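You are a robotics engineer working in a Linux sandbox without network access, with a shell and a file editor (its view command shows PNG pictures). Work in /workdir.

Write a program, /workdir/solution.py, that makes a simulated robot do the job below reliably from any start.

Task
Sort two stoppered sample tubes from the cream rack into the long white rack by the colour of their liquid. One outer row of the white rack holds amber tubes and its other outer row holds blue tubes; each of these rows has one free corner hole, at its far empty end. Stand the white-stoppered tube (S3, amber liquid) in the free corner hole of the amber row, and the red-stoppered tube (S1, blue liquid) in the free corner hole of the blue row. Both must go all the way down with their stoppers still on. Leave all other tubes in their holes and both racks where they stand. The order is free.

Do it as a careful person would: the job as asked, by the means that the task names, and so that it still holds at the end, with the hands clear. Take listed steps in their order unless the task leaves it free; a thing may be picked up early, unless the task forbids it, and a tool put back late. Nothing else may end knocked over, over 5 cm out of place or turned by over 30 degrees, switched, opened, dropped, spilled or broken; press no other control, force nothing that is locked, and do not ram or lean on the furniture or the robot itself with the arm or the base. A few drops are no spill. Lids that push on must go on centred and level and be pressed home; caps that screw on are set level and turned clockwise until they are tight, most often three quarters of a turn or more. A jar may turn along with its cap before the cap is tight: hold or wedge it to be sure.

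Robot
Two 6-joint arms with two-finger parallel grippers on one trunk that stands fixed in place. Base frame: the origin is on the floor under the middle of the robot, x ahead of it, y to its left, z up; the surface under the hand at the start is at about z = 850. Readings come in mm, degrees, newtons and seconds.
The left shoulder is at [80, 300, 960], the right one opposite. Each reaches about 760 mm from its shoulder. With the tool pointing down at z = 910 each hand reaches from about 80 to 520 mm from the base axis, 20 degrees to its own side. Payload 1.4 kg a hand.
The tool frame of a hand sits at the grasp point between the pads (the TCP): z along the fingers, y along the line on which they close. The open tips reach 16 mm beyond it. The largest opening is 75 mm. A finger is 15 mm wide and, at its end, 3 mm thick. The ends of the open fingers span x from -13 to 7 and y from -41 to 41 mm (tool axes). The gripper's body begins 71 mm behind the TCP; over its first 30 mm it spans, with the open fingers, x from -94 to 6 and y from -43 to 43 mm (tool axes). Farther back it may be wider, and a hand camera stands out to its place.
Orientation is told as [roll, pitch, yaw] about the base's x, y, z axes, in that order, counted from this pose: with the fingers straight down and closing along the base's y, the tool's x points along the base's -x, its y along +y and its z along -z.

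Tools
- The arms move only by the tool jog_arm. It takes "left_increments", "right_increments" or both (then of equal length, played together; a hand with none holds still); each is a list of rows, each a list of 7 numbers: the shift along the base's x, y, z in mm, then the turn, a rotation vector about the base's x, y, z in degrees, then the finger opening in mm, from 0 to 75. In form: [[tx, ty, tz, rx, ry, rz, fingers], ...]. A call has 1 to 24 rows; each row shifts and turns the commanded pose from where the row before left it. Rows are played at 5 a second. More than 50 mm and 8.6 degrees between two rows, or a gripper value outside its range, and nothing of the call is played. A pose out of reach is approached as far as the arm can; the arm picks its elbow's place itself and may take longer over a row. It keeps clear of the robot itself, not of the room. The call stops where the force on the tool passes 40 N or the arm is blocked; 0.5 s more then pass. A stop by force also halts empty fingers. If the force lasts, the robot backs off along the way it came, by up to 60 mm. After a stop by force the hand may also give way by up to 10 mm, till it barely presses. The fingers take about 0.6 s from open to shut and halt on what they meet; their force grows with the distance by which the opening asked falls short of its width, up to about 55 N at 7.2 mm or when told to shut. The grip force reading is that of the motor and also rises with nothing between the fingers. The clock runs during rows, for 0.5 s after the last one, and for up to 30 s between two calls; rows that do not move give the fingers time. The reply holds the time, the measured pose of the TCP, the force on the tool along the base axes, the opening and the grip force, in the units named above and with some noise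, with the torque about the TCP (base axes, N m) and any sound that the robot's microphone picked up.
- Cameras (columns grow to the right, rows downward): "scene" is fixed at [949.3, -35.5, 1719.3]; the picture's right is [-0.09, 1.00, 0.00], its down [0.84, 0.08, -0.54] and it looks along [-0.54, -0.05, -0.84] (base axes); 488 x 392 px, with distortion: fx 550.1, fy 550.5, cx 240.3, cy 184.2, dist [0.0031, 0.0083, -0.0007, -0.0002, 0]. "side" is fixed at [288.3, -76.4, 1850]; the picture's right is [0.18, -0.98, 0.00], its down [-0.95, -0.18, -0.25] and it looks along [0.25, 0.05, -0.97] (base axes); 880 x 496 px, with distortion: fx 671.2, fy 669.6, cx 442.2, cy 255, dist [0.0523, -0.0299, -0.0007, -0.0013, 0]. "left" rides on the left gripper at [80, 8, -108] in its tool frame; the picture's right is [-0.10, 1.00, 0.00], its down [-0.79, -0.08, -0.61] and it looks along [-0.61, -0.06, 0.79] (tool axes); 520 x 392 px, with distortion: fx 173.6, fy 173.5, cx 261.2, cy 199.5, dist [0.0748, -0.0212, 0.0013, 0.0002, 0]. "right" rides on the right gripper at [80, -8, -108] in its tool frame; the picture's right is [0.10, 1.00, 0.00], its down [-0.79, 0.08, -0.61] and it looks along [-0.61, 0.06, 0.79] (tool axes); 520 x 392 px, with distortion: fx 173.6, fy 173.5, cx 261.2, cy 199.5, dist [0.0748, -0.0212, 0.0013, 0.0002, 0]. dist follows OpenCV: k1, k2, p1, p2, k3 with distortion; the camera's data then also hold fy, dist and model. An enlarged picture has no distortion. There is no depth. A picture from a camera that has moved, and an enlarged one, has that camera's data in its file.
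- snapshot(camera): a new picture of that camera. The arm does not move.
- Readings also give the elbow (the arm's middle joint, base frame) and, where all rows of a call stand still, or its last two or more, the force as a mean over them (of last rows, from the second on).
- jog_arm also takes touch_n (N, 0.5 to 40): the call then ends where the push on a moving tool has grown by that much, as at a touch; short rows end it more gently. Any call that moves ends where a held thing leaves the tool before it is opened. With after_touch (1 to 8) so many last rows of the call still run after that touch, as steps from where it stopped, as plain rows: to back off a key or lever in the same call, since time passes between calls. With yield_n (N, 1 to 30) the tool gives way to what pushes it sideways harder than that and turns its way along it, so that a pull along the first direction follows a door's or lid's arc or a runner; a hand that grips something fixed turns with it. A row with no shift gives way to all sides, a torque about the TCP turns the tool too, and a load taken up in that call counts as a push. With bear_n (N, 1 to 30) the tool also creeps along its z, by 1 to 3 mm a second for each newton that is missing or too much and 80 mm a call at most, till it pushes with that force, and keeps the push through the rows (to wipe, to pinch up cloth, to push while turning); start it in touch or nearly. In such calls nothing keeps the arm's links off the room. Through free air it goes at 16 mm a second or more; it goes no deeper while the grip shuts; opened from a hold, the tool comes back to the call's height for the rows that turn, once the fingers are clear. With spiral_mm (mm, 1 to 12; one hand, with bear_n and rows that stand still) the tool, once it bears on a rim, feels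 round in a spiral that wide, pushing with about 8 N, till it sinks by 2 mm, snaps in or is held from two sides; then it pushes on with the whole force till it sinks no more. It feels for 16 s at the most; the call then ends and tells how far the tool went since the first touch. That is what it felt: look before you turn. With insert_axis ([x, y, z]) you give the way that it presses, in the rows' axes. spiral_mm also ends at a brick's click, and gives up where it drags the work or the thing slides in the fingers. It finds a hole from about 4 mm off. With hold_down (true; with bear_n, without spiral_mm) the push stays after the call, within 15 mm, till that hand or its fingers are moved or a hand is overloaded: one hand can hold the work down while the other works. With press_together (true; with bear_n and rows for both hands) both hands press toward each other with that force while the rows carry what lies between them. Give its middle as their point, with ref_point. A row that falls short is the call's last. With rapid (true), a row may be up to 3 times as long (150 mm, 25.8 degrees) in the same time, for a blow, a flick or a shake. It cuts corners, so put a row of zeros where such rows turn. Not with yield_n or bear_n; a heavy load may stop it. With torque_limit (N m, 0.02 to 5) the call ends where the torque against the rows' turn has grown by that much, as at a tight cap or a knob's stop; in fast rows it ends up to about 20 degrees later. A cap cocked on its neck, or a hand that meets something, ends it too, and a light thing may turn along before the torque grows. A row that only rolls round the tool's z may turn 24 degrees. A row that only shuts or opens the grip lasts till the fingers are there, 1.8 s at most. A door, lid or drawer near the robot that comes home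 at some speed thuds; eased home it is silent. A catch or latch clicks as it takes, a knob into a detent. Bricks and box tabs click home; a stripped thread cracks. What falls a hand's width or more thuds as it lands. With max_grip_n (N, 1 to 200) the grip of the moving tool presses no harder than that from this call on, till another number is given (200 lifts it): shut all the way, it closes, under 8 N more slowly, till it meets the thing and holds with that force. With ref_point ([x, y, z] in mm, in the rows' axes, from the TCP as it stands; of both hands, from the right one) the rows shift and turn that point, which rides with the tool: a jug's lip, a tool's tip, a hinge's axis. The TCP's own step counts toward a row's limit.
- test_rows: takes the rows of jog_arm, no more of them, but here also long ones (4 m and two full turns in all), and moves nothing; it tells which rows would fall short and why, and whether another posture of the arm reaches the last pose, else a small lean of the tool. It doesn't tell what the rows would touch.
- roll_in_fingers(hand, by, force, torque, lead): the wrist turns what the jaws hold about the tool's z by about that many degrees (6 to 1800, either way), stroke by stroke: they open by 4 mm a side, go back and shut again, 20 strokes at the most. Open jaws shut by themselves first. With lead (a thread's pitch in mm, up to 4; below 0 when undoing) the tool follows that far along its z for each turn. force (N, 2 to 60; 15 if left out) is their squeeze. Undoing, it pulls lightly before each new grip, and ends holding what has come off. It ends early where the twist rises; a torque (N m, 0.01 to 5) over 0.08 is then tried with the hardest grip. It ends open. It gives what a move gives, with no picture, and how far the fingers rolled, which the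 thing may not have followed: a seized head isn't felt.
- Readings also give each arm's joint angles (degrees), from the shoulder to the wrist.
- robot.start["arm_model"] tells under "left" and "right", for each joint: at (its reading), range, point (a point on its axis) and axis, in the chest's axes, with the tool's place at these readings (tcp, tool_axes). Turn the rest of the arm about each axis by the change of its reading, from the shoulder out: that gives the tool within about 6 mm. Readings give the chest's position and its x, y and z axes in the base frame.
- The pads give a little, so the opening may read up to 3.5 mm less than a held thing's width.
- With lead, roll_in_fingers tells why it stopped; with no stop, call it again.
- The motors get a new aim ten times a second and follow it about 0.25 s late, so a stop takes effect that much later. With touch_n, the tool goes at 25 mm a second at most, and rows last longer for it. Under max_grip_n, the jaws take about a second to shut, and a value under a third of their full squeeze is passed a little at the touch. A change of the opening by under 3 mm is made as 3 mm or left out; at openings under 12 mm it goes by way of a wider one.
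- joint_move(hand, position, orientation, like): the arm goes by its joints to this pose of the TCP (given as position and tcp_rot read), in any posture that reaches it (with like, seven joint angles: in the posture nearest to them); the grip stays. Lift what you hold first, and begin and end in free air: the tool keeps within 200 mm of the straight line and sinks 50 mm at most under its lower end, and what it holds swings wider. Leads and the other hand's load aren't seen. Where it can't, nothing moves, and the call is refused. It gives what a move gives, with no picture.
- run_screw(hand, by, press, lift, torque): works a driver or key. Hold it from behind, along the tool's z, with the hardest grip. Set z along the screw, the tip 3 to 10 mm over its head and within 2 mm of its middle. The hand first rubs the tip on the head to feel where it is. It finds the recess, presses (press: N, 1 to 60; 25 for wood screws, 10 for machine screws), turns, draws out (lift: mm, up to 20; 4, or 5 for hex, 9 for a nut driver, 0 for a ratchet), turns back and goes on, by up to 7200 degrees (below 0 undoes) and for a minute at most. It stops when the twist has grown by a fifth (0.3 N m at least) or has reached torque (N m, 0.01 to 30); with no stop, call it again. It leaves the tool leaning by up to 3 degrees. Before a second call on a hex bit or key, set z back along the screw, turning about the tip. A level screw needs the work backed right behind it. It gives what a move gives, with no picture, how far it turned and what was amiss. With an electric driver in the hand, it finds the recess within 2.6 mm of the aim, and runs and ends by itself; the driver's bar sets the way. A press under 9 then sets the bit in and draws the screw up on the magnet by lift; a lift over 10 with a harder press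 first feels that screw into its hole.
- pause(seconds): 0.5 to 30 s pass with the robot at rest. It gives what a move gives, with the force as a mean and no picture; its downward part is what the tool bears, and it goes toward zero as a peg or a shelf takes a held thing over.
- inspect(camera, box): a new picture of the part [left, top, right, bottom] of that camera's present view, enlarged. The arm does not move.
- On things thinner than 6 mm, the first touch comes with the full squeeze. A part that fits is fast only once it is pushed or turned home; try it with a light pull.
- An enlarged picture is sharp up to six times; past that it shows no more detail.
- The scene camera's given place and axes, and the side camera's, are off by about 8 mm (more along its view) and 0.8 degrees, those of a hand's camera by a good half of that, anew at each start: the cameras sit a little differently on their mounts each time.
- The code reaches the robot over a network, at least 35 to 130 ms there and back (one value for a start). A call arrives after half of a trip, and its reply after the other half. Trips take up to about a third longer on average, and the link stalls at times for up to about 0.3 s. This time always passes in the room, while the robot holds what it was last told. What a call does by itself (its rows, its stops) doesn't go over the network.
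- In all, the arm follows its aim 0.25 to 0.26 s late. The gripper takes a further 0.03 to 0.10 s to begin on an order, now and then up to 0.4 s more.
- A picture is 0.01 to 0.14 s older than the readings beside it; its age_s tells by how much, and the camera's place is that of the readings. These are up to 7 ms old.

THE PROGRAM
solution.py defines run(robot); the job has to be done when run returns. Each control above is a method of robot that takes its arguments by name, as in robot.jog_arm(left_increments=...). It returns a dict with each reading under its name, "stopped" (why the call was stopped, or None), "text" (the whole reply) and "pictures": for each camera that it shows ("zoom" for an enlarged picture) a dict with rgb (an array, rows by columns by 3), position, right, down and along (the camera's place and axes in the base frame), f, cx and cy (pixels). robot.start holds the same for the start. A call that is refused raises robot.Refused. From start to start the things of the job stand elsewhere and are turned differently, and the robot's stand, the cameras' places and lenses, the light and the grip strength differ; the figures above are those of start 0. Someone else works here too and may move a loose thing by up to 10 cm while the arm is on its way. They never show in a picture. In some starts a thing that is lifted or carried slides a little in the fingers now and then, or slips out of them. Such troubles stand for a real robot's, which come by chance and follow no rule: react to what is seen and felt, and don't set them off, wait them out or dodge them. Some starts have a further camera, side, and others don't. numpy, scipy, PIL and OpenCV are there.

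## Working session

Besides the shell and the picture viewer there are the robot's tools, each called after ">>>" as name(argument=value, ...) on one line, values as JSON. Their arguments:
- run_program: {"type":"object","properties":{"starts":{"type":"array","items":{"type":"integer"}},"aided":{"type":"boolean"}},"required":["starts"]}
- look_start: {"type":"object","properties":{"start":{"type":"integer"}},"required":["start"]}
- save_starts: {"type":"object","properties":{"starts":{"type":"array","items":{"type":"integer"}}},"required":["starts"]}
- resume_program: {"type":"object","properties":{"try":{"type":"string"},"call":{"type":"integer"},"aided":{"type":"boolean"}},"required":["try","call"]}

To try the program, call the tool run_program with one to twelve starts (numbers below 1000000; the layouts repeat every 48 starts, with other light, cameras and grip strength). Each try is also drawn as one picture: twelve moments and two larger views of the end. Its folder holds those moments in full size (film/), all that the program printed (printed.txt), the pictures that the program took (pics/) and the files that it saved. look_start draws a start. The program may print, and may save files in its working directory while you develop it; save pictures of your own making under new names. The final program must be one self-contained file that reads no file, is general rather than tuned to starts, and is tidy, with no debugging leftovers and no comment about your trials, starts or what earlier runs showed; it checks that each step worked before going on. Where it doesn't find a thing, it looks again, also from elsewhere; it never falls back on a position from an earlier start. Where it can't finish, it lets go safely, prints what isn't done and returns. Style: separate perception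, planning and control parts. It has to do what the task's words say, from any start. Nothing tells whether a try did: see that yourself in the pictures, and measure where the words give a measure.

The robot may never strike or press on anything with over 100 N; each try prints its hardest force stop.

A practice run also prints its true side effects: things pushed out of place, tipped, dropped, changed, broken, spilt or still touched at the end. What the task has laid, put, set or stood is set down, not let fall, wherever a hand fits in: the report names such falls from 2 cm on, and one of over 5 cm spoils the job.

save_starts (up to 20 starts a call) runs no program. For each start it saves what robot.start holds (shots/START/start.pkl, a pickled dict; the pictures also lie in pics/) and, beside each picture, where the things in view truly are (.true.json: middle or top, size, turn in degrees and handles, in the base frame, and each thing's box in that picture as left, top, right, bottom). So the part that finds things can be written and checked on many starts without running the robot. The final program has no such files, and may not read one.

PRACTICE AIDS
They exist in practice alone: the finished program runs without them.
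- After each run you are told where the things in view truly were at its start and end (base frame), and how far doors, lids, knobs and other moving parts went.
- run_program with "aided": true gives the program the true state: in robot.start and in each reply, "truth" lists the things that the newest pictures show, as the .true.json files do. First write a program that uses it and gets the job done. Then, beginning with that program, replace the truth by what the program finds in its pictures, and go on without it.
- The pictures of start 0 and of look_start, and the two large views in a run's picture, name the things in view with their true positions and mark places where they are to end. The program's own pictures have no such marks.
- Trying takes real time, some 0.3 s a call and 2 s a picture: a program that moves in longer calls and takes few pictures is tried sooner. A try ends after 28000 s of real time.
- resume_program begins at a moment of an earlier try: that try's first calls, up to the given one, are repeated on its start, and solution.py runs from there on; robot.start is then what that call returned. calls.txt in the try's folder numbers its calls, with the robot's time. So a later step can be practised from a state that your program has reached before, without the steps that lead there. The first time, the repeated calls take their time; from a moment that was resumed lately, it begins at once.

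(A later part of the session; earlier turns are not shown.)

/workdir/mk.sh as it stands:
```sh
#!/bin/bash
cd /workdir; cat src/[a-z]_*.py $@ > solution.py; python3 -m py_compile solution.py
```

```bash
cd /workdir && cat src/c_perception.py
```

```text
# ----------------------------------------------------------------------------- perception

GOOD_FIT, FAIR_FIT, WEAK_FIT = 0.6, 0.45, 0.25      # least scores of a rack: searched for, expected, followed


def ramp(value, low, high):
    return np.clip((value - low) / (high - low), 0, 1)


def sample(image, pixels):
    """Values of an image at any array of (u, v) places; zero outside it."""
    flat = np.asarray(pixels, np.float32).reshape(-1, 2)
    padded = np.zeros((-(-max(len(flat), 1) // 1024) * 1024, 2), np.float32)
    padded[:len(flat)] = np.clip(flat, -1e4, 1e4)
    values = cv2.remap(image, padded.reshape(-1, 1024, 2), None, cv2.INTER_LINEAR)
    return values.reshape((-1,) + image.shape[2:])[:len(flat)].reshape(pixels.shape[:-1] + image.shape[2:])


def log_gradients(rgb, blur):
    image = np.log(cv2.GaussianBlur(rgb.astype(np.float32), (0, 0), blur) + 25)
    return [cv2.Sobel(image, cv2.CV_32F, dx, 1 - dx) * (blur / 8) for dx in (1, 0)]


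def orientation_field(gx, gy):
    """Edge direction as (cos 2a, sin 2a), of length near one on any clear edge, dark or light."""
    xx, yy, xy = (gx * gx).sum(-1), (gy * gy).sum(-1), (gx * gy).sum(-1)
    return np.dstack([xx - yy, 2 * xy]) / (xx + yy + 0.018 ** 2)[..., None]


class View:
    """One picture without distortion, with the pose that its camera is said to have."""

    def __init__(self, picture):
        self.rgb = np.ascontiguousarray(picture["rgb"])
        self.size = np.array(self.rgb.shape[1::-1])
        self.f = float(picture["f"])
        self.centre = np.array([picture["cx"], picture["cy"]], float)
        self.pose = frame(np.c_[picture["right"], picture["down"], picture["along"]], picture["position"])
        if "dist" in picture:
            matrix = np.array([[self.f, 0, self.centre[0]], [0, picture["fy"], self.centre[1]], [0, 0, 1]])
            wanted = matrix.copy()
            wanted[1, 1] = self.f
            self.rgb = cv2.undistort(self.rgb, matrix, np.array(picture["dist"], float), None, wanted)
        self.gx, self.gy = log_gradients(self.rgb, 0.9)
        self.field = orientation_field(self.gx, self.gy)
        red, green, blue = np.moveaxis(np.log(cv2.GaussianBlur(self.rgb.astype(np.float32), (0, 0), 0.7) + 12), -1, 0)
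        red -= np.clip(np.median(red - green), -0.2, 0.2)       # most things in view are grey: this is the cast
        blue -= np.clip(np.median(blue - green), -0.05, 0.1)
        self.colours = np.dstack([
            ramp(blue - np.maximum(red, green), 0.15, 0.45),
            ramp(red - green, 0.22, 0.38) * ramp(green - blue, 0.12, 0.3),
            ramp(red - green, 0.5, 0.8) * ramp(green - blue, 0.4, 0.2)])

    def pixels(self, points):
        """Where points, given in the camera's frame, lie in the picture."""
        return self.centre + self.f * points[..., :2] / np.maximum(points[..., 2:], 1e-3)

    def inside(self, pixels, margin=3):
        return ((pixels >= margin) & (pixels <= self.size - 1 - margin)).all(-1)

    def outline(self, pose, edges):
        """Pixels and unit normals of edge samples of a thing with this pose in the camera's frame."""
        points = apply(pose, edges[:, :3])
        pixels = self.pixels(points)
        along = unit(self.pixels(points + 0.1 * edges[:, 3:] @ pose[:3, :3].T) - pixels)
        return pixels, along[:, ::-1] * (-1, 1)

    def nearest_edges(self, pixels, normals, reach):
        """For each pixel, how far along its normal the best edge lies, and that edge's clearness (0 to 1)."""
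        steps = np.linspace(-reach - 0.7, reach + 0.7, 2 * int(np.ceil(reach * 1.4)) + 3)
        places = pixels[:, None] + steps[:, None] * normals[:, None]
        gx, gy = sample(self.gx, places), sample(self.gy, places)
        nx, ny = normals[:, None, :1], normals[:, None, 1:]
        across = np.linalg.norm(gx * nx + gy * ny, axis=-1)
        along = np.linalg.norm(gx * ny - gy * nx, axis=-1)
        middle = across[:, 1:-1]
        peak = (middle >= across[:, :-2]) & (middle > across[:, 2:]) & (middle > 2 * along[:, 1:-1])
        clearness = peak * middle ** 2 / (middle ** 2 + 0.015 ** 2)
        best = (clearness * np.exp(-1.2 * (steps[1:-1] / reach) ** 2)).argmax(1)
        rows = np.arange(len(pixels))
        a, b, c = (across[rows, best + i] for i in range(3))
        fraction = np.clip(0.5 * (a - c) / np.minimum(a - 2 * b + c, -1e-9), -0.5, 0.5)
        return steps[best + 1] + fraction * (steps[1] - steps[0]), clearness[rows, best] * self.inside(pixels)


def doubled(normals):
    return np.stack([normals[..., 0] ** 2 - normals[..., 1] ** 2, 2 * normals[..., 0] * normals[..., 1]], -1)


class RackFit:
    """Fits a rack to one picture. Its poses take rack points into the camera's frame."""

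    def __init__(self, view, rack, pose):
        self.view, self.rack = view, rack
        eye = inverse(pose)[:3, 3]
        pixels = view.pixels(apply(pose, rack.edges[:, :3]))
        margin = -0.15 * view.size[0]
        shown = ~rack.hidden(rack.edges[:, :3], eye) & view.inside(pixels, margin)
        shown &= ~rack.is_rim | (unit(eye - rack.edges[:, :3])[:, 2] > 0.12)    # rims seen edge-on run together
        self.edges, self.is_rim = rack.edges[shown], rack.is_rim[shown]
        facing = rack.marks[:, :3] + 5.5 * unit((eye - rack.marks[:, :3]) * (1, 1, 0))
        self.marks = np.c_[facing, rack.marks[:, 3:]][~rack.hidden(facing, eye, by_tubes=False)]
        self.middle = self.edges[:, :3].mean(0) if len(self.edges) else np.zeros(3)
        self.scale = view.f / max(apply(pose, self.middle)[2], 50)      # pixels per mm

    def colour_score(self, colours, pixels):
        """How well the colours at the marks' pixels (last but one axis) agree with the marks."""
        weights = self.marks[:, 4]
        values = sample(colours, pixels)[..., np.arange(len(weights)), self.marks[:, 3].astype(int)]
        return values @ weights / max((weights > 0).sum(), 1)

    def score(self, pose):
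        """Share of the edges that are found where this pose puts them, and the colours' agreement."""
        pixels, normals = self.view.outline(pose, self.edges)
        inside = self.view.inside(pixels)
        agreement = (sample(self.view.field, pixels) * doubled(normals)).sum(1) * inside
        edges = agreement.sum() / max(inside.sum(), 0.6 * len(inside), 60)
        return edges + 0.25 * self.colour_score(self.view.colours, self.view.pixels(apply(pose, self.marks[:, :3])))

    def refine(self, pose, reaches, spread=(15.0, 0.06), every=1):
        """Pulls the model's edges onto the picture's; spread (mm, rad) is how far the pose may be off."""
        view, edges = self.view, self.edges[::every]
        trust = np.where(self.is_rim[::every], 1.0, 0.5)
        prior = np.diag(np.repeat(1 / np.square(spread), 3))
        moved = np.zeros(6)
        for reach in reaches:
            reach = max(reach * self.scale, 1.5)
            pixels, normals = view.outline(pose, edges)
            gaps, clearness = view.nearest_edges(pixels, normals, reach)
            points, centre = apply(pose, edges[:, :3]), apply(pose, self.middle)
            depth = np.maximum(points[:, 2:], 1.0)
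            slope = np.c_[normals, -(normals * points[:, :2] / depth).sum(1)] * view.f / depth
            jacobian = np.c_[slope, np.cross(points - centre, slope)]
            step = np.zeros(6)
            for width in (reach / 1.5, reach / 3, reach / 4):
                weights = trust * clearness / (1 + ((gaps - jacobian @ step) / width) ** 2) / (3 * reach) ** 2 * 4
                information = jacobian.T @ (jacobian * weights[:, None]) + prior
                step = np.linalg.solve(information, jacobian.T @ (weights * gaps) - prior @ moved)
            pose, moved = nudge(step, centre) @ pose, moved + step
        return pose

    def guesses(self, pose, swing, count):
        """The likeliest poses if the camera is turned by up to swing and stands a little elsewhere."""
        view, edges = self.view, self.edges[::max(1, len(self.edges) // 260)]
        field = cv2.GaussianBlur(view.field, (0, 0), max(1.1 * self.scale, 0.8))
        colours = cv2.GaussianBlur(view.colours, (0, 0), max(2.0 * self.scale, 0.8))
        centre = apply(pose, self.middle)
        sight = unit(centre)
        side = unit(np.cross(sight, (0, 1, 0)))
        axes = np.array([side, np.cross(sight, side), sight])
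        half = int(np.ceil(swing * np.linalg.norm(centre) / 2.2))
        grid = np.stack(np.meshgrid(*[np.linspace(-swing, swing, 2 * half + 1)] * 2), -1)
        pans = Rotation.from_rotvec(grid.reshape(-1, 2) @ axes[:2]).as_matrix().astype(np.float32)
        variants = [np.zeros(4)]
        if swing > 0.04:
            variants += [np.array(v) for v in itertools.product((-.04, .04), (-.04, .04), (-.04, 0, .04), (-.03, .03))]
        found = []
        for variant in variants:
            start = nudge(np.r_[variant[3] * centre, variant[:3] @ axes], centre) @ pose
            wanted = doubled(view.outline(start, edges)[1]).astype(np.float32)
            points = apply(start, np.r_[edges[:, :3], self.marks[:, :3]]).astype(np.float32)
            pixels = view.pixels(points @ pans.transpose(0, 2, 1))
            scores = sample(field, pixels[:, :len(edges)]).reshape(len(pans), -1) @ wanted.ravel() / len(edges)
            scores = (scores + 0.15 * self.colour_score(colours, pixels[:, len(edges):])).reshape(grid.shape[:2])
            peaks = np.flatnonzero(scores == ndimage.maximum_filter(scores, 3))
            found += [(scores.flat[i], frame(pans[i].astype(float)) @ start)
                      for i in peaks[np.argsort(-scores.flat[peaks])[:3]]]
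        return [pose for _, pose in sorted(found, key=lambda entry: -entry[0])[:count]]


def fit_rack(view, rack, pose, swing):
    """The rack's pose in the camera's frame, near the given one, and the score of that fit."""
    fit = RackFit(view, rack, pose)
    if len(fit.edges) < 60:
        return pose, 0.0
    starts = fit.guesses(pose, swing, 10 if swing > 0.04 else 3)
    every = max(1, len(fit.edges) // 500)
    best = max((fit.refine(start, (3, 3, 2, 2, 1.2), every=every) for start in starts), key=fit.score)
    fit = RackFit(view, rack, best)
    while True:
        shifts = [(0, side * rack.pitch[1], 0) for side in (-1, 1)] + [(side * rack.pitch[0], 0, 0) for side in (-1, 1)]
        rival = max((fit.refine(best @ frame(None, shift), (2, 1.2), every=every) for shift in shifts), key=fit.score)
        if fit.score(rival) < fit.score(best) + 0.005:
            break
        best = rival
    fit = RackFit(view, rack, best)
    best = fit.refine(best, (2, 1.5, 1.0, 0.8, 0.6))
    return best, fit.score(best)


def follow_rack(view, rack, pose):
    """As fit_rack, for a pose that is known to a millimetre or two."""
    fit = RackFit(view, rack, pose)
    if len(fit.edges) < 60:
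        return pose, 0.0
    pose = fit.refine(pose, (3, 2, 2, 1.2, 1.0, 0.8, 0.6), spread=(0.4, 0.002))
    return pose, fit.score(pose)


def standing(pose):
    """The nearest pose of a thing that stands level on the table."""
    yaw = np.arctan2(pose[1, 0] - pose[0, 1], pose[0, 0] + pose[1, 1])
    return frame(turn(yaw * UP), (*pose[:2, 3], TABLE_Z))


def same_way_round(place, other):
    """A rack's place, with its two ends taken for each other if that agrees better with another place."""
    return place if place[:3, 0] @ other[:3, 0] > 0 else place @ frame(turn(np.pi * UP))


def scan_table(view, rack, count, area=((200, -520), (1000, 680)), cell=2.0):
    """Likely places of a rack anywhere on the table: matches its top plate in a view from above."""
    x, y = (np.arange(low, high, cell) for low, high in zip(*area))
    plane = np.stack(np.broadcast_arrays(x[None], y[:, None], TABLE_Z + rack.top), -1)
    pixels = view.pixels(apply(inverse(view.pose), plane))
    field = orientation_field(*log_gradients(sample(view.rgb, pixels), 0.6))
    field *= ndimage.binary_erosion(view.inside(pixels), iterations=2)[..., None]
    spectrum = fft.fft2(field[..., 0] + 1j * field[..., 1])
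    edges = rack.edges[np.abs(rack.edges[:, 2] - rack.top) < 0.01]
    best, best_yaw = np.full(field.shape[:2], -1.0), np.zeros(field.shape[:2])
    for yaw in np.arange(0, np.pi, 1.6 * cell / rack.size[1]):
        spin = turn(yaw * UP)[:2, :2]
        columns, rows = np.rint(edges[:, :2] @ spin.T / cell).astype(int).T
        template = np.zeros(field.shape[:2], np.complex64)
        np.add.at(template, (rows, columns), -((edges[:, 3:5] @ spin.T) @ (1, 1j)) ** 2)
        match = fft.ifft2(spectrum * np.conj(fft.fft2(template))).real / len(edges)
        best_yaw[match > best] = yaw
        best = np.maximum(best, match)
    peaks = np.argwhere(best == ndimage.maximum_filter(best, 25))
    peaks = peaks[np.argsort(-best[tuple(peaks.T)])[:count]]
    return [(best[row, column], frame(turn(best_yaw[row, column] * UP), (x[column], y[row], TABLE_Z)))
            for row, column in peaks]


def find_mount(view, mount, opening):
    """The camera's pose on the tool, from where the two dark fingertips show; None if they don't."""
    tips = np.array([[FINGER_EDGE, side * (opening / 2 + 1.8), FINGER_REACH] for side in (-1, 1)])
    grey = cv2.GaussianBlur(view.rgb.max(2), (0, 0), 1.0)
    dark = cv2.threshold(grey, 0, 1, cv2.THRESH_BINARY_INV + cv2.THRESH_OTSU)[1]
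    labels = cv2.connectedComponents(dark)[1]
    found = []
    for tip in tips:
        face = tip - list(itertools.product((0, 8, 16), (-4, 0, 4), (20, 26, 32)))
        columns, rows = np.clip(view.pixels(apply(inverse(mount), face)), 0, view.size - 1).astype(int).T
        votes = np.bincount(labels[rows, columns], minlength=2)[1:]
        if not votes.any():
            return None
        finger = np.argwhere(labels == votes.argmax() + 1)[:, ::-1]
        end, stem = view.pixels(apply(inverse(mount), [tip, tip - (0, 0, 10)]))
        height = finger @ unit(end - stem)
        found.append(finger[height > height.max() - 2.5].mean(0))

    def misses(origin):
        return (view.pixels(apply(inverse(frame(mount[:3, :3], origin)), tips)) - found).ravel()

    fit = optimize.least_squares(misses, mount[:3, 3])
    if np.abs(fit.fun).max() > 0.008 * view.f or np.linalg.norm(fit.x - mount[:3, 3]) > 16:
        return None
    return frame(mount[:3, :3], fit.x)


class TubeFit:
    """Fits a stoppered tube to several pictures.

    Each sight is a view with its camera's pose; all poses are in one frame. The spread tells how far the
    tube may be off along and about the axes of the pivot, a pose in that frame.
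    """

    def __init__(self, sights, colour, pose, pivot, spread, hidden=None):
        self.colour, self.start, self.pivot, self.spread = colour, pose, pivot, np.asarray(spread, float)
        self.sights = []
        for view, camera in sights:
            eye = apply(inverse(pose), camera[:3, 3])
            edges, marks = tube_edges(eye), liquid_marks(eye)
            if hidden is not None:
                edges, marks = (part[~hidden(apply(pose, part[:, :3]), camera[:3, 3])] for part in (edges, marks))
            self.sights.append((view, inverse(camera), edges, marks, view.f / np.linalg.norm(eye - 50 * UP)))

    def pose(self, step):
        pose = self.pivot @ nudge(step) @ inverse(self.pivot) @ self.start
        return frame(pose[:3, :3], pose[:3, 3])

    def scores(self, steps, sights, blur=0.0):
        """How well edges and colour agree with the sights after each of these steps (blur in mm)."""
        spins = Rotation.from_rotvec(steps[:, 3:]).as_matrix().astype(np.float32)
        local = inverse(self.pivot) @ self.start
        edge_sum, edge_count, colour_sum, colour_count = 0.0, 0.0, 0.0, 0.0
        for view, to_camera, edges, marks, scale in sights:
            field, colours = view.field, np.ascontiguousarray(view.colours[..., self.colour])
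            if blur:
                field, colours = (cv2.GaussianBlur(image, (0, 0), blur * scale) for image in (field, colours))
                field *= np.sqrt(max(blur * scale, 1))
            points = apply(local, np.r_[edges[:, :3], marks[:, :3]]) @ spins.transpose(0, 2, 1) + steps[:, None, :3]
            pixels = view.pixels(apply(to_camera @ self.pivot, points))
            inside = view.inside(pixels)
            wanted = doubled(view.outline(to_camera @ self.start, edges)[1])
            edge_sum += ((sample(field, pixels[:, :len(edges)]) * wanted).sum(-1) * inside[:, :len(edges)]).sum(1)
            colour_sum += sample(colours, pixels[:, len(edges):]) @ marks[:, 3]
            edge_count += inside[:, :len(edges)].sum(1).mean()
            colour_count += (inside[:, len(edges):] @ (marks[:, 3] > 0).astype(float)).mean()
        return edge_sum / max(edge_count, 30), colour_sum / max(colour_count, 15)

    def merit(self, steps, blur=0.0):
        edges, colour = self.scores(steps, self.sights, blur)
        return edges + 0.4 * colour - 0.004 * ((steps / self.spread) ** 2).sum(1)

    def refine(self, step, reaches):
        """Pulls the tube's edges onto those of the pictures."""
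        prior = np.diag(1 / self.spread ** 2)
        for reach in reaches:
            pose, rows, gaps, trust = self.pose(step), [], [], []
            for view, to_camera, edges, _, scale in self.sights:
                pixels, normals = view.outline(to_camera @ pose, edges)
                gap, clearness = view.nearest_edges(pixels, normals, max(reach * scale, 1.0))
                points = apply(to_camera @ pose, edges[:, :3])
                slope = np.c_[normals, -(normals * points[:, :2] / points[:, 2:]).sum(1)] * view.f / points[:, 2:]
                slope = slope @ (to_camera @ self.pivot)[:3, :3] / scale
                arms = apply(inverse(self.pivot) @ pose, edges[:, :3]) - step[:3]
                rows.append(np.c_[slope, np.cross(arms, slope)])
                gaps.append(gap / scale)
                trust.append(clearness / (0.3 ** 2 + (1.5 / scale) ** 2 + reach ** 2))
            jacobian, gaps, trust = np.vstack(rows), np.concatenate(gaps), np.concatenate(trust)
            change = np.zeros(6)
            for width in (reach, reach / 1.5, reach / 2):
                weights = trust / (1 + ((gaps - jacobian @ change) / width) ** 2)
                information = jacobian.T @ (jacobian * weights[:, None]) + prior
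                change = np.linalg.solve(information, jacobian.T @ (weights * gaps) - prior @ step)
            step = step + change
        return step

    def best(self):
        """The tube's pose, the score of its edges in each sight, and that of its colour."""
        dice = np.random.default_rng(0)
        steps, spread = np.zeros((1, 6)), self.spread
        for blur, kept in ((1.6, 30), (1.0, 20), (0.6, 12), (0.4, 6)):
            steps = np.r_[steps, steps[dice.integers(len(steps), size=900)] + dice.normal(size=(900, 6)) * spread]
            steps = steps[np.argsort(-self.merit(steps, blur))[:kept]]
            spread = np.minimum(self.spread, blur * np.repeat([0.9, 0.016], 3))
        steps = np.array([self.refine(step, (1.0, 0.7, 0.5, 0.4, 0.3)) for step in (np.zeros(6), *steps)])
        step = steps[None, self.merit(steps).argmax()]
        edges = [self.scores(step, [sight])[0][0] for sight in self.sights]
        return self.pose(step[0]), edges, self.scores(step, self.sights)[1][0]


def hole_evidence(view, rack, pose, hole):
    """How much a hole seems to hold a tube, a stopper, and each colour (all about 0 to 1)."""
    foot = np.r_[hole, rack.seat]
    eye = inverse(pose)[:3, 3]
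    tube = pose @ frame(None, foot)
    side = np.cross(UP, unit((eye - foot) * (1, 1, 0)))
    glass = [line_samples(x * side + 62 * UP, x * side + 98 * UP, 3.0) for x in (-5.7, 5.7)]
    glass += [ring_samples(0, 0, TUBE_LENGTH, 5.8, 20)]
    stopper = tube_edges(eye - foot)
    leans = [frame(turn((a, b, 0))) for a, b in itertools.product(np.linspace(-0.027, 0.027, 7), repeat=2)]
    shapes = []
    for edges in (np.vstack(glass), stopper[stopper[:, 2] > 92]):
        outlines = (view.outline(tube @ lean, edges) for lean in leans)
        shapes.append(max((sample(view.field, pixels) * doubled(normals)).sum(1).mean() for pixels, normals in outlines))
    liquid = foot + [x * side + z * UP for x in (-3, 0, 3) for z in range(12, 52, 3)]
    liquid = liquid[~rack.hidden(liquid, eye, by_tubes=False)]
    head = foot + [x * side + z * UP for x in (-3, 0, 3) for z in (103, 106, 109)]
    blue, amber, _ = sample(view.colours, view.pixels(apply(pose, liquid))).sum(0) / max(len(liquid), 6)
    return *shapes, blue, amber, sample(view.colours, view.pixels(apply(pose, head)))[:, RED].mean()


def read_rack(sights, rack):
    """The holes that hold a tube, and of those the hole of each sample that is seen, by its liquid's colour.

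    Each sight is a view and the rack's pose in it; a tube behind an empty hole misleads only one of them.
    """
    holes = [tuple(hole) for hole in rack.holes.reshape(-1, 2)]
    evidence = np.array([[hole_evidence(view, rack, pose, hole) for hole in holes] for view, pose in sights])
    glass, (_, stopper, blue, amber, red) = evidence[..., 0].min(0), evidence.mean(0).T
    likeness = {BLUE: stopper + 0.5 * red + 0.3 * blue, AMBER: stopper - 0.5 * red + 0.3 * amber}
    samples = {colour: holes[scores.argmax()] for colour, scores in likeness.items()
               if scores.max() > 0.5 and (red[scores.argmax()] > 0.4) == (colour == BLUE)}
    return [hole for hole, score in zip(holes, glass) if score > 0.33 or hole in samples.values()], samples


class HoleCentre:
    """Where a hole's middle is felt to be, against where it is seen, from the places that a tube takes in it."""

    def __init__(self, likeliest=(0, 0)):
        self.grid = np.stack(np.meshgrid(*[np.arange(-2.5, 2.55, 0.1)] * 2, indexing="ij"), -1)
        self.belief = np.exp(-0.5 * ((self.grid - likeliest) ** 2).sum(-1) / 0.6 ** 2)

    def note(self, place, nearest, farthest):
        """Takes in that the middle lies within this range of distances from a place."""
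        distance = np.linalg.norm(self.grid - place, axis=-1)
        self.belief *= 0.05 + np.exp(-0.5 * ((distance - np.clip(distance, nearest, farthest)) / 0.3) ** 2)
        self.belief /= self.belief.max()

    def aim(self):
        return self.grid.reshape(-1, 2)[ndimage.gaussian_filter(self.belief, 4.0).argmax()]


def enlarge(robot, camera, lens, points, margin=8.0):
    """An enlarged picture of points that are given in the camera's frame; lens is any whole view of that camera."""
    pixels = np.clip(lens.pixels(points), 0, lens.size)
    low, high = pixels.min(0) - margin, pixels.max(0) + margin
    half = lens.size / 2 * np.clip(((high - low) / lens.size).max(), 1 / 6, 1)
    middle = np.clip((low + high) / 2, half, lens.size - half)
    box = [*map(float, middle - half), *map(float, middle + half)]
    return View(robot.inspect(camera=camera, box=box)["pictures"]["zoom"])


def best_model(view, models, pose, swing):
    """Fits each model of a rack, either way round if there are several: the best score, its model and its pose."""
    ways = [pose @ frame(turn(half_turns * np.pi * UP)) for half_turns in range(len(models))]
    fits = [(rack, *fit_rack(view, rack, way, swing)) for rack, way in itertools.product(models, ways)]
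    rack, pose, score = max(fits, key=lambda fit: fit[2])
    return score, rack, pose


def search_rack(robot, camera, whole, models):
    """Looks for a rack all over a camera's whole view: its score, the model that fits, and its pose in the camera."""
    best = (0.0, None, None)
    for _, guess in scan_table(whole, models[0], 3):
        guess = inverse(whole.pose) @ guess
        view = enlarge(robot, camera, whole, apply(guess, models[0].corners))
        swing = min(12.0 / np.linalg.norm(guess[:3, 3]), 0.04)
        best = max(best, best_model(view, models, guess, swing), key=lambda entry: entry[0])
        if best[0] > GOOD_FIT:
            break
    return best


def find_rack(robot, cameras, models):
    """The place on the table of the rack that one of these models fits, by the fixed cameras; None if unseen."""
    best_score, best_place = 0.5, None
    for camera in cameras:
        whole = View(robot.snapshot(camera=camera)["pictures"][camera])
        score, _, pose = search_rack(robot, camera, whole, models)
        if score > best_score:
            best_score, best_place = score, standing(whole.pose @ pose)
        if score > GOOD_FIT:
            break
    return best_place
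```

```bash
cd /workdir && ./mk.sh dbg.py && ls runs | tail -3
```

```text
050_start35
050_start36
050_start39
```

>>> run_program(starts=[39,31,35,1,5,37,27])

```text
start 39: the program ran to its end; ended at 296 s after 272 calls; force stops 0; side effects: none; picture: runs/051_start39/film.png
truly, at the start (base frame, mm): sample tube middle [539.0, 204.0, 905.0], turned -90.0 degrees; white rack back row hole 15 top [749.0, -156.0, 887.0], turned -90.0 degrees; sample tube middle [539.0, 256.0, 905.0], turned -90.0 degrees; white rack front row hole 1 top [683.0, 56.0, 887.0], turned -90.0 degrees; tube stopper middle [539.0, 256.0, 957.0], turned -90.0 degrees; glass test tube middle [564.0, 229.0, 905.0], turned -90.0 degrees; tube stopper middle [539.0, 204.0, 957.0], turned -90.0 degrees; cream tube rack middle [552.0, 190.0, 881.0], turned -90.0 degrees; glass test tube middle [564.0, 178.0, 905.0], turned -90.0 degrees; blank tube middle [539.0, 126.0, 905.0], turned -90.0 degrees; glass test tube middle [685.0, -156.0, 937.0], turned -90.0 degrees; glass test tube middle [685.0, -141.0, 937.0], turned -90.0 degrees; glass test tube middle [685.0, -126.0, 937.0], turned -90.0 degrees; glass test tube middle [685.0, -111.0, 937.0], turned -90.0 degrees; glass test tube middle [684.0, -95.0, 937.0], turned -90.0 degrees; glass test tube middle [684.0, -80.0, 937.0], turned -90.0 degrees
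truly, at the end (base frame, mm): sample tube middle [748.0, -156.0, 937.0], turned -118.0 degrees; white rack back row hole 15 top [749.0, -156.0, 887.0], turned -90.0 degrees; sample tube middle [683.0, 56.0, 937.0], turned -98.0 degrees; white rack front row hole 1 top [683.0, 56.0, 887.0], turned -90.0 degrees; vortex mixer speed dial middle [628.0, 598.0, 883.0], turned to 0.0 degrees (shut 0.0, open 140.0); glass test tube middle [685.0, -156.0, 937.0], turned -90.0 degrees; vortex mixer mode dial middle [628.0, 653.0, 883.0], turned to 50.0 degrees (shut 0.0, open 100.0); glass test tube middle [685.0, -141.0, 937.0], turned -90.0 degrees; tube stopper middle [748.0, -155.0, 989.0], turned -118.0 degrees; controller power switch middle [687.0, -594.0, 913.0], turned to -9.0 degrees (shut -9.0, open 9.0); glass test tube middle [685.0, -126.0, 937.0], turned -90.0 degrees; glass test tube middle [685.0, -111.0, 937.0], turned -90.0 degrees; vortex mixer cup middle [727.0, 625.0, 951.0], slid to -0.0 (shut 0.0, open 3.0); glass test tube middle [684.0, -95.0, 937.0], turned -90.0 degrees; glass test tube middle [684.0, -80.0, 937.0], turned -90.0 degrees; colorimeter filter dial middle [664.0, 784.0, 921.0], turned to 0.0 degrees (shut 0.0, open 110.0)
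truly, parts that move: vortex mixer speed dial turns from 0 (shut) to 140 (open) degrees: 0 at the start, 0 to 0 on the way, 0 at the end; vortex mixer mode dial turns from 0 (shut) to 100 (open) degrees: 50 at the start, 50 to 50 on the way, 50 at the end; controller power switch turns from -9 (shut) to 9 (open) degrees: -9 at the start, -9 to -9 on the way, -9 at the end; vortex mixer cup slides from 0 (shut) to 3 (open) mm: -0 at the start, -0 to -0 on the way, -0 at the end; controller test button slides from 0 (shut) to 2 (open) mm: -0 at the start, -0 to -0 on the way, -0 at the end; colorimeter filter dial turns from 0 (shut) to 110 (open) degrees: 0 at the start, 0 to 0 on the way, 0 at the end
S1 (blue, red stopper) is in its hole
S3 (amber, white stopper) is in its hole

start 31: the program ran to its end; ended at 450 s after 491 calls; force stops 0; side effects: none; picture: runs/051_start31/film.png
truly, at the start (base frame, mm): sample tube middle [574.0, 254.0, 905.0], turned -90.0 degrees; white rack back row hole 15 top [784.0, -106.0, 887.0], turned -90.0 degrees; sample tube middle [574.0, 306.0, 905.0], turned -90.0 degrees; white rack front row hole 1 top [718.0, 106.0, 887.0], turned -90.0 degrees; tube stopper middle [574.0, 306.0, 957.0], turned -90.0 degrees; tube stopper middle [574.0, 254.0, 957.0], turned -90.0 degrees; cream tube rack middle [587.0, 240.0, 881.0], turned -90.0 degrees; glass test tube middle [599.0, 279.0, 905.0], turned -90.0 degrees; glass test tube middle [599.0, 228.0, 905.0], turned -90.0 degrees; blank tube middle [574.0, 176.0, 905.0], turned -90.0 degrees; controller power switch middle [637.0, -544.0, 913.0], turned to -9.0 degrees (shut -9.0, open 9.0); glass test tube middle [720.0, -106.0, 937.0], turned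 -90.0 degrees; glass test tube middle [720.0, -91.0, 937.0], turned -90.0 degrees; controller test button middle [635.0, -609.0, 909.0], slid to -0.0 (shut 0.0, open 2.0); vortex mixer speed dial middle [578.0, 648.0, 883.0], turned to 0.0 degrees (shut 0.0, open 140.0); glass test tube middle [720.0, -76.0, 937.0], turned -90.0 degrees
truly, at the end (base frame, mm): sample tube middle [783.0, -106.0, 937.0], turned -125.0 degrees; white rack back row hole 15 top [784.0, -106.0, 887.0], turned -90.0 degrees; sample tube middle [719.0, 106.0, 937.0], turned -91.0 degrees; white rack front row hole 1 top [718.0, 106.0, 887.0], turned -90.0 degrees; controller power switch middle [637.0, -544.0, 913.0], turned to -9.0 degrees (shut -9.0, open 9.0); vortex mixer speed dial middle [578.0, 648.0, 883.0], turned to 0.0 degrees (shut 0.0, open 140.0); vortex mixer mode dial middle [578.0, 703.0, 883.0], turned to 50.0 degrees (shut 0.0, open 100.0); controller test button middle [635.0, -609.0, 909.0], slid to -0.0 (shut 0.0, open 2.0); vortex mixer cup middle [677.0, 675.0, 951.0], slid to -0.0 (shut 0.0, open 3.0); vortex mixer middle [665.0, 675.0, 893.0], turned -90.0 degrees; controller reset button middle [633.0, -654.0, 909.0], slid to -0.0 (shut 0.0, open 2.0); glass test tube middle [720.0, -106.0, 937.0], turned -90.0 degrees; colorimeter power switch middle [579.0, 830.0, 881.0], turned to -9.0 degrees (shut -9.0, open 9.0); colorimeter filter dial middle [614.0, 834.0, 921.0], turned to 0.0 degrees (shut 0.0, open 110.0); glass test tube middle [720.0, -91.0, 937.0], turned -90.0 degrees; tube stopper middle [782.0, -105.0, 989.0], turned -125.0 degrees
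truly, parts that move: controller power switch turns from -9 (shut) to 9 (open) degrees: -9 at the start, -9 to -9 on the way, -9 at the end; controller test button slides from 0 (shut) to 2 (open) mm: -0 at the start, -0 to -0 on the way, -0 at the end; vortex mixer speed dial turns from 0 (shut) to 140 (open) degrees: 0 at the start, 0 to 0 on the way, 0 at the end; vortex mixer mode dial turns from 0 (shut) to 100 (open) degrees: 50 at the start, 50 to 50 on the way, 50 at the end; vortex mixer cup slides from 0 (shut) to 3 (open) mm: -0 at the start, -0 to -0 on the way, -0 at the end; controller reset button slides from 0 (shut) to 2 (open) mm: -0 at the start, -0 to -0 on the way, -0 at the end; colorimeter power switch turns from -9 (shut) to 9 (open) degrees: -9 at the start, -9 to -9 on the way, -9 at the end; colorimeter filter dial turns from 0 (shut) to 110 (open) degrees: 0 at the start, 0 to 0 on the way, 0 at the end
the tube doesn't show between the fingers
S1 (blue, red stopper) is in its hole
S3 (amber, white stopper) is in its hole

start 35: the program ran to its end; ended at 411 s after 375 calls; force stops 0; side effects: spilled 25 ml or g; something was spilt; picture: runs/051_start35/film.png
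truly, at the start (base frame, mm): sample tube middle [567.0, 104.0, 905.0], turned -90.0 degrees; white rack back row hole 15 top [777.0, -256.0, 887.0], turned -90.0 degrees; sample tube middle [567.0, 156.0, 905.0], turned -90.0 degrees; white rack front row hole 1 top [711.0, -44.0, 887.0], turned -90.0 degrees; tube stopper middle [567.0, 156.0, 957.0], turned -90.0 degrees; glass test tube middle [592.0, 129.0, 905.0], turned -90.0 degrees; vortex mixer speed dial middle [578.0, 498.0, 883.0], turned to 0.0 degrees (shut 0.0, open 140.0); tube stopper middle [567.0, 104.0, 957.0], turned -90.0 degrees; cream tube rack middle [580.0, 90.0, 881.0], turned -90.0 degrees; glass test tube middle [592.0, 78.0, 905.0], turned -90.0 degrees; vortex mixer mode dial middle [578.0, 553.0, 883.0], turned to 50.0 degrees (shut 0.0, open 100.0); glass test tube middle [713.0, -256.0, 937.0], turned -90.0 degrees; blank tube middle [567.0, 26.0, 905.0], turned -90.0 degrees; glass test tube middle [713.0, -241.0, 937.0], turned -90.0 degrees; glass test tube middle [713.0, -226.0, 937.0], turned -90.0 degrees; glass test tube middle [713.0, -211.0, 937.0], turned -90.0 degrees
truly, at the end (base frame, mm): sample tube middle [776.0, -257.0, 937.0], turned -123.0 degrees; white rack back row hole 15 top [776.0, -256.0, 887.0], turned -90.0 degrees; sample tube middle [710.0, -43.0, 937.0], turned -93.0 degrees; white rack front row hole 1 top [711.0, -43.0, 887.0], turned -90.0 degrees; vortex mixer mode dial middle [578.0, 553.0, 883.0], turned to 50.0 degrees (shut 0.0, open 100.0); vortex mixer speed dial middle [578.0, 498.0, 883.0], turned to 0.0 degrees (shut 0.0, open 140.0); colorimeter filter dial middle [614.0, 684.0, 921.0], turned to 0.0 degrees (shut 0.0, open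 110.0); glass test tube middle [712.0, -256.0, 940.0], turned -70.0 degrees; vortex mixer cup middle [677.0, 525.0, 951.0], slid to -0.0 (shut 0.0, open 3.0); glass test tube middle [710.0, -245.0, 938.0], turned -93.0 degrees; glass test tube middle [712.0, -227.0, 937.0], turned -72.0 degrees; colorimeter read button middle [610.0, 739.0, 912.0], slid to -0.0 (shut 0.0, open 2.0); glass test tube middle [712.0, -213.0, 937.0], turned -108.0 degrees; tube stopper middle [774.0, -257.0, 989.0], turned -123.0 degrees; vortex mixer middle [665.0, 525.0, 893.0], turned -90.0 degrees; glass test tube middle [711.0, -195.0, 940.0], turned -76.0 degrees
truly, parts that move: vortex mixer speed dial turns from 0 (shut) to 140 (open) degrees: 0 at the start, 0 to 0 on the way, 0 at the end; vortex mixer mode dial turns from 0 (shut) to 100 (open) degrees: 50 at the start, 50 to 50 on the way, 50 at the end; vortex mixer cup slides from 0 (shut) to 3 (open) mm: -0 at the start, -0 to -0 on the way, -0 at the end; colorimeter filter dial turns from 0 (shut) to 110 (open) degrees: 0 at the start, 0 to 0 on the way, 0 at the end; colorimeter read button slides from 0 (shut) to 2 (open) mm: -0 at the start, -0 to -0 on the way, -0 at the end; colorimeter zero button slides from 0 (shut) to 2 (open) mm: -0 at the start, -0 to -0 on the way, -0 at the end; colorimeter power switch turns from -9 (shut) to 9 (open) degrees: -9 at the start, -9 to -9 on the way, -9 at the end
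the right camera doesn't see the cream rack where it should be
S1 (blue, red stopper) is in its hole
S3 (amber, white stopper) is in its hole

start 1: the program ran to its end; ended at 344 s after 344 calls; force stops 0; side effects: none; picture: runs/051_start1/film.png
truly, at the start (base frame, mm): sample tube middle [559.0, 204.0, 905.0], turned -90.0 degrees; white rack back row hole 15 top [769.0, -156.0, 887.0], turned -90.0 degrees; sample tube middle [559.0, 256.0, 905.0], turned -90.0 degrees; white rack front row hole 1 top [703.0, 56.0, 887.0], turned -90.0 degrees; tube stopper middle [559.0, 256.0, 957.0], turned -90.0 degrees; glass test tube middle [584.0, 229.0, 905.0], turned -90.0 degrees; tube stopper middle [559.0, 204.0, 957.0], turned -90.0 degrees; cream tube rack middle [572.0, 190.0, 881.0], turned -90.0 degrees; glass test tube middle [584.0, 178.0, 905.0], turned -90.0 degrees; blank tube middle [559.0, 126.0, 905.0], turned -90.0 degrees; glass test tube middle [705.0, -156.0, 937.0], turned -90.0 degrees; glass test tube middle [705.0, -141.0, 937.0], turned -90.0 degrees; vortex mixer speed dial middle [578.0, 598.0, 883.0], turned to 0.0 degrees (shut 0.0, open 140.0); glass test tube middle [705.0, -126.0, 937.0], turned -90.0 degrees; glass test tube middle [705.0, -111.0, 937.0], turned -90.0 degrees; glass test tube middle [704.0, -95.0, 937.0], turned -90.0 degrees
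truly, at the end (base frame, mm): sample tube middle [768.0, -156.0, 937.0], turned -116.0 degrees; white rack back row hole 15 top [769.0, -156.0, 887.0], turned -90.0 degrees; sample tube middle [704.0, 57.0, 937.0], turned -91.0 degrees; white rack front row hole 1 top [703.0, 56.0, 887.0], turned -90.0 degrees; vortex mixer speed dial middle [578.0, 598.0, 883.0], turned to 0.0 degrees (shut 0.0, open 140.0); vortex mixer mode dial middle [578.0, 653.0, 883.0], turned to 50.0 degrees (shut 0.0, open 100.0); controller power switch middle [637.0, -594.0, 913.0], turned to -9.0 degrees (shut -9.0, open 9.0); vortex mixer cup middle [677.0, 625.0, 951.0], slid to -0.0 (shut 0.0, open 3.0); glass test tube middle [705.0, -156.0, 937.0], turned -90.0 degrees; glass test tube middle [705.0, -141.0, 937.0], turned -90.0 degrees; vortex mixer middle [665.0, 625.0, 893.0], turned -90.0 degrees; colorimeter filter dial middle [614.0, 784.0, 921.0], turned to 0.0 degrees (shut 0.0, open 110.0); glass test tube middle [705.0, -126.0, 937.0], turned -90.0 degrees; tube stopper middle [768.0, -156.0, 989.0], turned -116.0 degrees; controller test button middle [635.0, -659.0, 909.0], slid to -0.0 (shut 0.0, open 2.0); glass test tube middle [705.0, -111.0, 937.0], turned -90.0 degrees
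truly, parts that move: vortex mixer speed dial turns from 0 (shut) to 140 (open) degrees: 0 at the start, 0 to 0 on the way, 0 at the end; vortex mixer mode dial turns from 0 (shut) to 100 (open) degrees: 50 at the start, 50 to 50 on the way, 50 at the end; vortex mixer cup slides from 0 (shut) to 3 (open) mm: -0 at the start, -0 to -0 on the way, -0 at the end; controller power switch turns from -9 (shut) to 9 (open) degrees: -9 at the start, -9 to -9 on the way, -9 at the end; colorimeter filter dial turns from 0 (shut) to 110 (open) degrees: 0 at the start, 0 to 0 on the way, 0 at the end; controller test button slides from 0 (shut) to 2 (open) mm: -0 at the start, -0 to -0 on the way, -0 at the end
S1 (blue, red stopper) is in its hole
S3 (amber, white stopper) is in its hole

start 5: the program ran to its end; ended at 582 s after 523 calls; force stops 0; side effects: spilled 24 ml or g; something was spilt; picture: runs/051_start5/film.png
truly, at the start (base frame, mm): sample tube middle [611.0, 104.0, 905.0], turned -90.0 degrees; white rack back row hole 15 top [821.0, -256.0, 887.0], turned -90.0 degrees; sample tube middle [611.0, 156.0, 905.0], turned -90.0 degrees; white rack front row hole 1 top [755.0, -44.0, 887.0], turned -90.0 degrees; vortex mixer speed dial middle [578.0, 498.0, 883.0], turned to 0.0 degrees (shut 0.0, open 140.0); tube stopper middle [611.0, 156.0, 957.0], turned -90.0 degrees; glass test tube middle [636.0, 129.0, 905.0], turned -90.0 degrees; tube stopper middle [611.0, 104.0, 957.0], turned -90.0 degrees; vortex mixer mode dial middle [578.0, 553.0, 883.0], turned to 50.0 degrees (shut 0.0, open 100.0); cream tube rack middle [624.0, 90.0, 881.0], turned -90.0 degrees; glass test tube middle [636.0, 78.0, 905.0], turned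 -90.0 degrees; blank tube middle [611.0, 26.0, 905.0], turned -90.0 degrees; vortex mixer middle [665.0, 525.0, 893.0], turned -90.0 degrees; vortex mixer cup middle [677.0, 525.0, 951.0], slid to -0.0 (shut 0.0, open 3.0); glass test tube middle [757.0, -256.0, 937.0], turned -90.0 degrees; glass test tube middle [757.0, -241.0, 937.0], turned -90.0 degrees
truly, at the end (base frame, mm): sample tube middle [650.0, -153.0, 857.0], turned 142.0 degrees; white rack back row hole 15 top [821.0, -256.0, 887.0], turned -90.0 degrees; sample tube middle [755.0, -44.0, 937.0], turned -89.0 degrees; white rack front row hole 1 top [755.0, -44.0, 887.0], turned -90.0 degrees; vortex mixer mode dial middle [578.0, 553.0, 883.0], turned to 50.0 degrees (shut 0.0, open 100.0); vortex mixer speed dial middle [578.0, 498.0, 883.0], turned to 0.0 degrees (shut 0.0, open 140.0); colorimeter power switch middle [579.0, 680.0, 881.0], turned to -9.0 degrees (shut -9.0, open 9.0); vortex mixer cup middle [677.0, 525.0, 951.0], slid to -0.0 (shut 0.0, open 3.0); glass test tube middle [755.0, -257.0, 938.0], turned -111.0 degrees; glass test tube middle [757.0, -246.0, 938.0], turned -125.0 degrees; glass test tube middle [755.0, -231.0, 937.0], turned -72.0 degrees; vortex mixer middle [665.0, 525.0, 893.0], turned -90.0 degrees; glass test tube middle [755.0, -213.0, 937.0], turned -72.0 degrees; glass test tube middle [755.0, -196.0, 937.0], turned -97.0 degrees; glass test tube middle [755.0, -179.0, 937.0], turned -108.0 degrees; glass test tube middle [755.0, -166.0, 938.0], turned -72.0 degrees
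truly, parts that move: vortex mixer speed dial turns from 0 (shut) to 140 (open) degrees: 0 at the start, 0 to 0 on the way, 0 at the end; vortex mixer mode dial turns from 0 (shut) to 100 (open) degrees: 50 at the start, 50 to 50 on the way, 50 at the end; vortex mixer cup slides from 0 (shut) to 3 (open) mm: -0 at the start, -0 to -0 on the way, -0 at the end; colorimeter power switch turns from -9 (shut) to 9 (open) degrees: -9 at the start, -9 to -9 on the way, -9 at the end; colorimeter filter dial turns from 0 (shut) to 110 (open) degrees: 0 at the start, 0 to 0 on the way, 0 at the end
the two cameras don't agree on the tube
the two cameras don't agree on the tube
the right arm was stopped: stopped in row 11 (right hand): the held thing left the tool; the commanded pose is now the measured one
    if len(BAD)>1: raise SystemError('blow-up?')
                   ^^^^^^^^^^^^^^^^^^^^^^^^^^^^^
SystemError: blow-up?

start 37: the program ran to its end; ended at 2107 s after 1836 calls; force stops 0; side effects: sample is still touched; picture: runs/051_start37/film.png
truly, at the start (base frame, mm): sample tube middle [608.0, 204.0, 905.0], turned -90.0 degrees; white rack back row hole 15 top [818.0, -156.0, 887.0], turned -90.0 degrees; sample tube middle [608.0, 256.0, 905.0], turned -90.0 degrees; white rack front row hole 1 top [752.0, 56.0, 887.0], turned -90.0 degrees; tube stopper middle [608.0, 256.0, 957.0], turned -90.0 degrees; tube stopper middle [608.0, 204.0, 957.0], turned -90.0 degrees; glass test tube middle [633.0, 229.0, 905.0], turned -90.0 degrees; cream tube rack middle [621.0, 190.0, 881.0], turned -90.0 degrees; glass test tube middle [633.0, 178.0, 905.0], turned -90.0 degrees; blank tube middle [608.0, 126.0, 905.0], turned -90.0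 degrees; vortex mixer speed dial middle [578.0, 598.0, 883.0], turned to 0.0 degrees (shut 0.0, open 140.0); controller power switch middle [637.0, -594.0, 913.0], turned to -9.0 degrees (shut -9.0, open 9.0); glass test tube middle [754.0, -156.0, 937.0], turned -90.0 degrees; glass test tube middle [754.0, -141.0, 937.0], turned -90.0 degrees; vortex mixer mode dial middle [578.0, 653.0, 883.0], turned to 50.0 degrees (shut 0.0, open 100.0); lab beaker middle [780.0, 390.0, 897.0], turned -70.0 degrees
truly, at the end (base frame, mm): sample tube middle [606.0, 201.0, 905.0], turned -90.0 degrees; white rack back row hole 15 top [818.0, -156.0, 887.0], turned -90.0 degrees; sample tube middle [378.0, 143.0, 1086.0], turned -105.0 degrees; white rack front row hole 1 top [752.0, 56.0, 887.0], turned -90.0 degrees; tube stopper middle [410.0, 128.0, 1124.0], turned -105.0 degrees; tube stopper middle [605.0, 201.0, 957.0], turned -90.0 degrees; blank tube middle [608.0, 123.0, 905.0], turned -90.0 degrees; glass test tube middle [633.0, 176.0, 905.0], turned -90.0 degrees; cream tube rack middle [620.0, 189.0, 881.0], turned -90.0 degrees; glass test tube middle [632.0, 229.0, 905.0], turned -90.0 degrees; controller power switch middle [637.0, -594.0, 913.0], turned to -9.0 degrees (shut -9.0, open 9.0); controller test button middle [635.0, -659.0, 909.0], slid to -0.0 (shut 0.0, open 2.0); glass test tube middle [754.0, -156.0, 937.0], turned -90.0 degrees; glass test tube middle [754.0, -141.0, 937.0], turned -90.0 degrees; glass test tube middle [754.0, -126.0, 937.0], turned -90.0 degrees; glass test tube middle [754.0, -111.0, 937.0], turned -90.0 degrees
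truly, parts that move: vortex mixer speed dial turns from 0 (shut) to 140 (open) degrees: 0 at the start, 0 to 0 on the way, 0 at the end; controller power switch turns from -9 (shut) to 9 (open) degrees: -9 at the start, -9 to -9 on the way, -9 at the end; vortex mixer mode dial turns from 0 (shut) to 100 (open) degrees: 50 at the start, 50 to 50 on the way, 50 at the end; vortex mixer cup slides from 0 (shut) to 3 (open) mm: -0 at the start, -0 to -0 on the way, -0 at the end; colorimeter filter dial turns from 0 (shut) to 110 (open) degrees: 0 at the start, 0 to 0 on the way, 0 at the end; colorimeter power switch turns from -9 (shut) to 9 (open) degrees: -9 at the start, -9 to -9 on the way, -9 at the end; controller test button slides from 0 (shut) to 2 (open) mm: -0 at the start, -0 to -0 on the way, -0 at the end; colorimeter read button slides from 0 (shut) to 2 (open) mm: -0 at the start, -0 to -0 on the way, -0 at the end
the tube doesn't come to rest over its hole
the tube doesn't come to rest over its hole
the tube doesn't come to rest over its hole
the tube doesn't come to rest over its hole
the left camera doesn't see the white rack where it should be
S1 (blue, red stopper) is NOT in its hole
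S3 (amber, white stopper) is NOT in its hole

start 27: the program ran to its end; ended at 634 s after 617 calls; force stops 0; side effects: sample is still touched; sample/cap is still touched; picture: runs/051_start27/film.png
truly, at the start (base frame, mm): sample tube middle [612.0, 204.0, 905.0], turned -90.0 degrees; white rack back row hole 15 top [822.0, -156.0, 887.0], turned -90.0 degrees; sample tube middle [612.0, 256.0, 905.0], turned -90.0 degrees; white rack front row hole 1 top [756.0, 56.0, 887.0], turned -90.0 degrees; tube stopper middle [612.0, 256.0, 957.0], turned -90.0 degrees; tube stopper middle [612.0, 204.0, 957.0], turned -90.0 degrees; glass test tube middle [637.0, 229.0, 905.0], turned -90.0 degrees; cream tube rack middle [625.0, 190.0, 881.0], turned -90.0 degrees; glass test tube middle [637.0, 178.0, 905.0], turned -90.0 degrees; blank tube middle [612.0, 126.0, 905.0], turned -90.0 degrees; vortex mixer speed dial middle [578.0, 598.0, 883.0], turned to 0.0 degrees (shut 0.0, open 140.0); controller power switch middle [637.0, -594.0, 913.0], turned to -9.0 degrees (shut -9.0, open 9.0); glass test tube middle [758.0, -156.0, 937.0], turned -90.0 degrees; lab beaker middle [780.0, 390.0, 897.0], turned -70.0 degrees; glass test tube middle [758.0, -141.0, 937.0], turned -90.0 degrees; vortex mixer mode dial middle [578.0, 653.0, 883.0], turned to 50.0 degrees (shut 0.0, open 100.0)
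truly, at the end (base frame, mm): sample tube middle [612.0, 202.0, 905.0], turned -90.0 degrees; white rack back row hole 15 top [822.0, -156.0, 887.0], turned -90.0 degrees; sample tube middle [383.0, 162.0, 1075.0], turned -98.0 degrees; white rack front row hole 1 top [756.0, 56.0, 887.0], turned -90.0 degrees; tube stopper middle [409.0, 151.0, 1118.0], turned -98.0 degrees; tube stopper middle [612.0, 201.0, 957.0], turned -90.0 degrees; blank tube middle [612.0, 124.0, 905.0], turned -90.0 degrees; glass test tube middle [637.0, 176.0, 905.0], turned -90.0 degrees; glass test tube middle [637.0, 229.0, 905.0], turned -90.0 degrees; cream tube rack middle [625.0, 190.0, 881.0], turned -90.0 degrees; controller power switch middle [637.0, -594.0, 913.0], turned to -9.0 degrees (shut -9.0, open 9.0); controller test button middle [635.0, -659.0, 909.0], slid to -0.0 (shut 0.0, open 2.0); glass test tube middle [758.0, -156.0, 937.0], turned -90.0 degrees; glass test tube middle [758.0, -141.0, 937.0], turned -90.0 degrees; glass test tube middle [758.0, -126.0, 937.0], turned -90.0 degrees; controller reset button middle [633.0, -704.0, 909.0], slid to -0.0 (shut 0.0, open 2.0)
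truly, parts that move: vortex mixer speed dial turns from 0 (shut) to 140 (open) degrees: 0 at the start, 0 to 0 on the way, 0 at the end; controller power switch turns from -9 (shut) to 9 (open) degrees: -9 at the start, -9 to -9 on the way, -9 at the end; vortex mixer mode dial turns from 0 (shut) to 100 (open) degrees: 50 at the start, 50 to 50 on the way, 50 at the end; vortex mixer cup slides from 0 (shut) to 3 (open) mm: -0 at the start, -0 to -0 on the way, -0 at the end; colorimeter filter dial turns from 0 (shut) to 110 (open) degrees: 0 at the start, 0 to 0 on the way, 0 at the end; controller test button slides from 0 (shut) to 2 (open) mm: -0 at the start, -0 to -0 on the way, -0 at the end; controller reset button slides from 0 (shut) to 2 (open) mm: -0 at the start, -0 to -0 on the way, -0 at the end
the left camera doesn't see the white rack where it should be
the left camera doesn't see the white rack where it should be
the left camera doesn't see the white rack where it should be
the left camera doesn't see the white rack where it should be
the left camera doesn't see the white rack where it should be
S1 (blue, red stopper) is NOT in its hole
S3 (amber, white stopper) is NOT in its hole
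```

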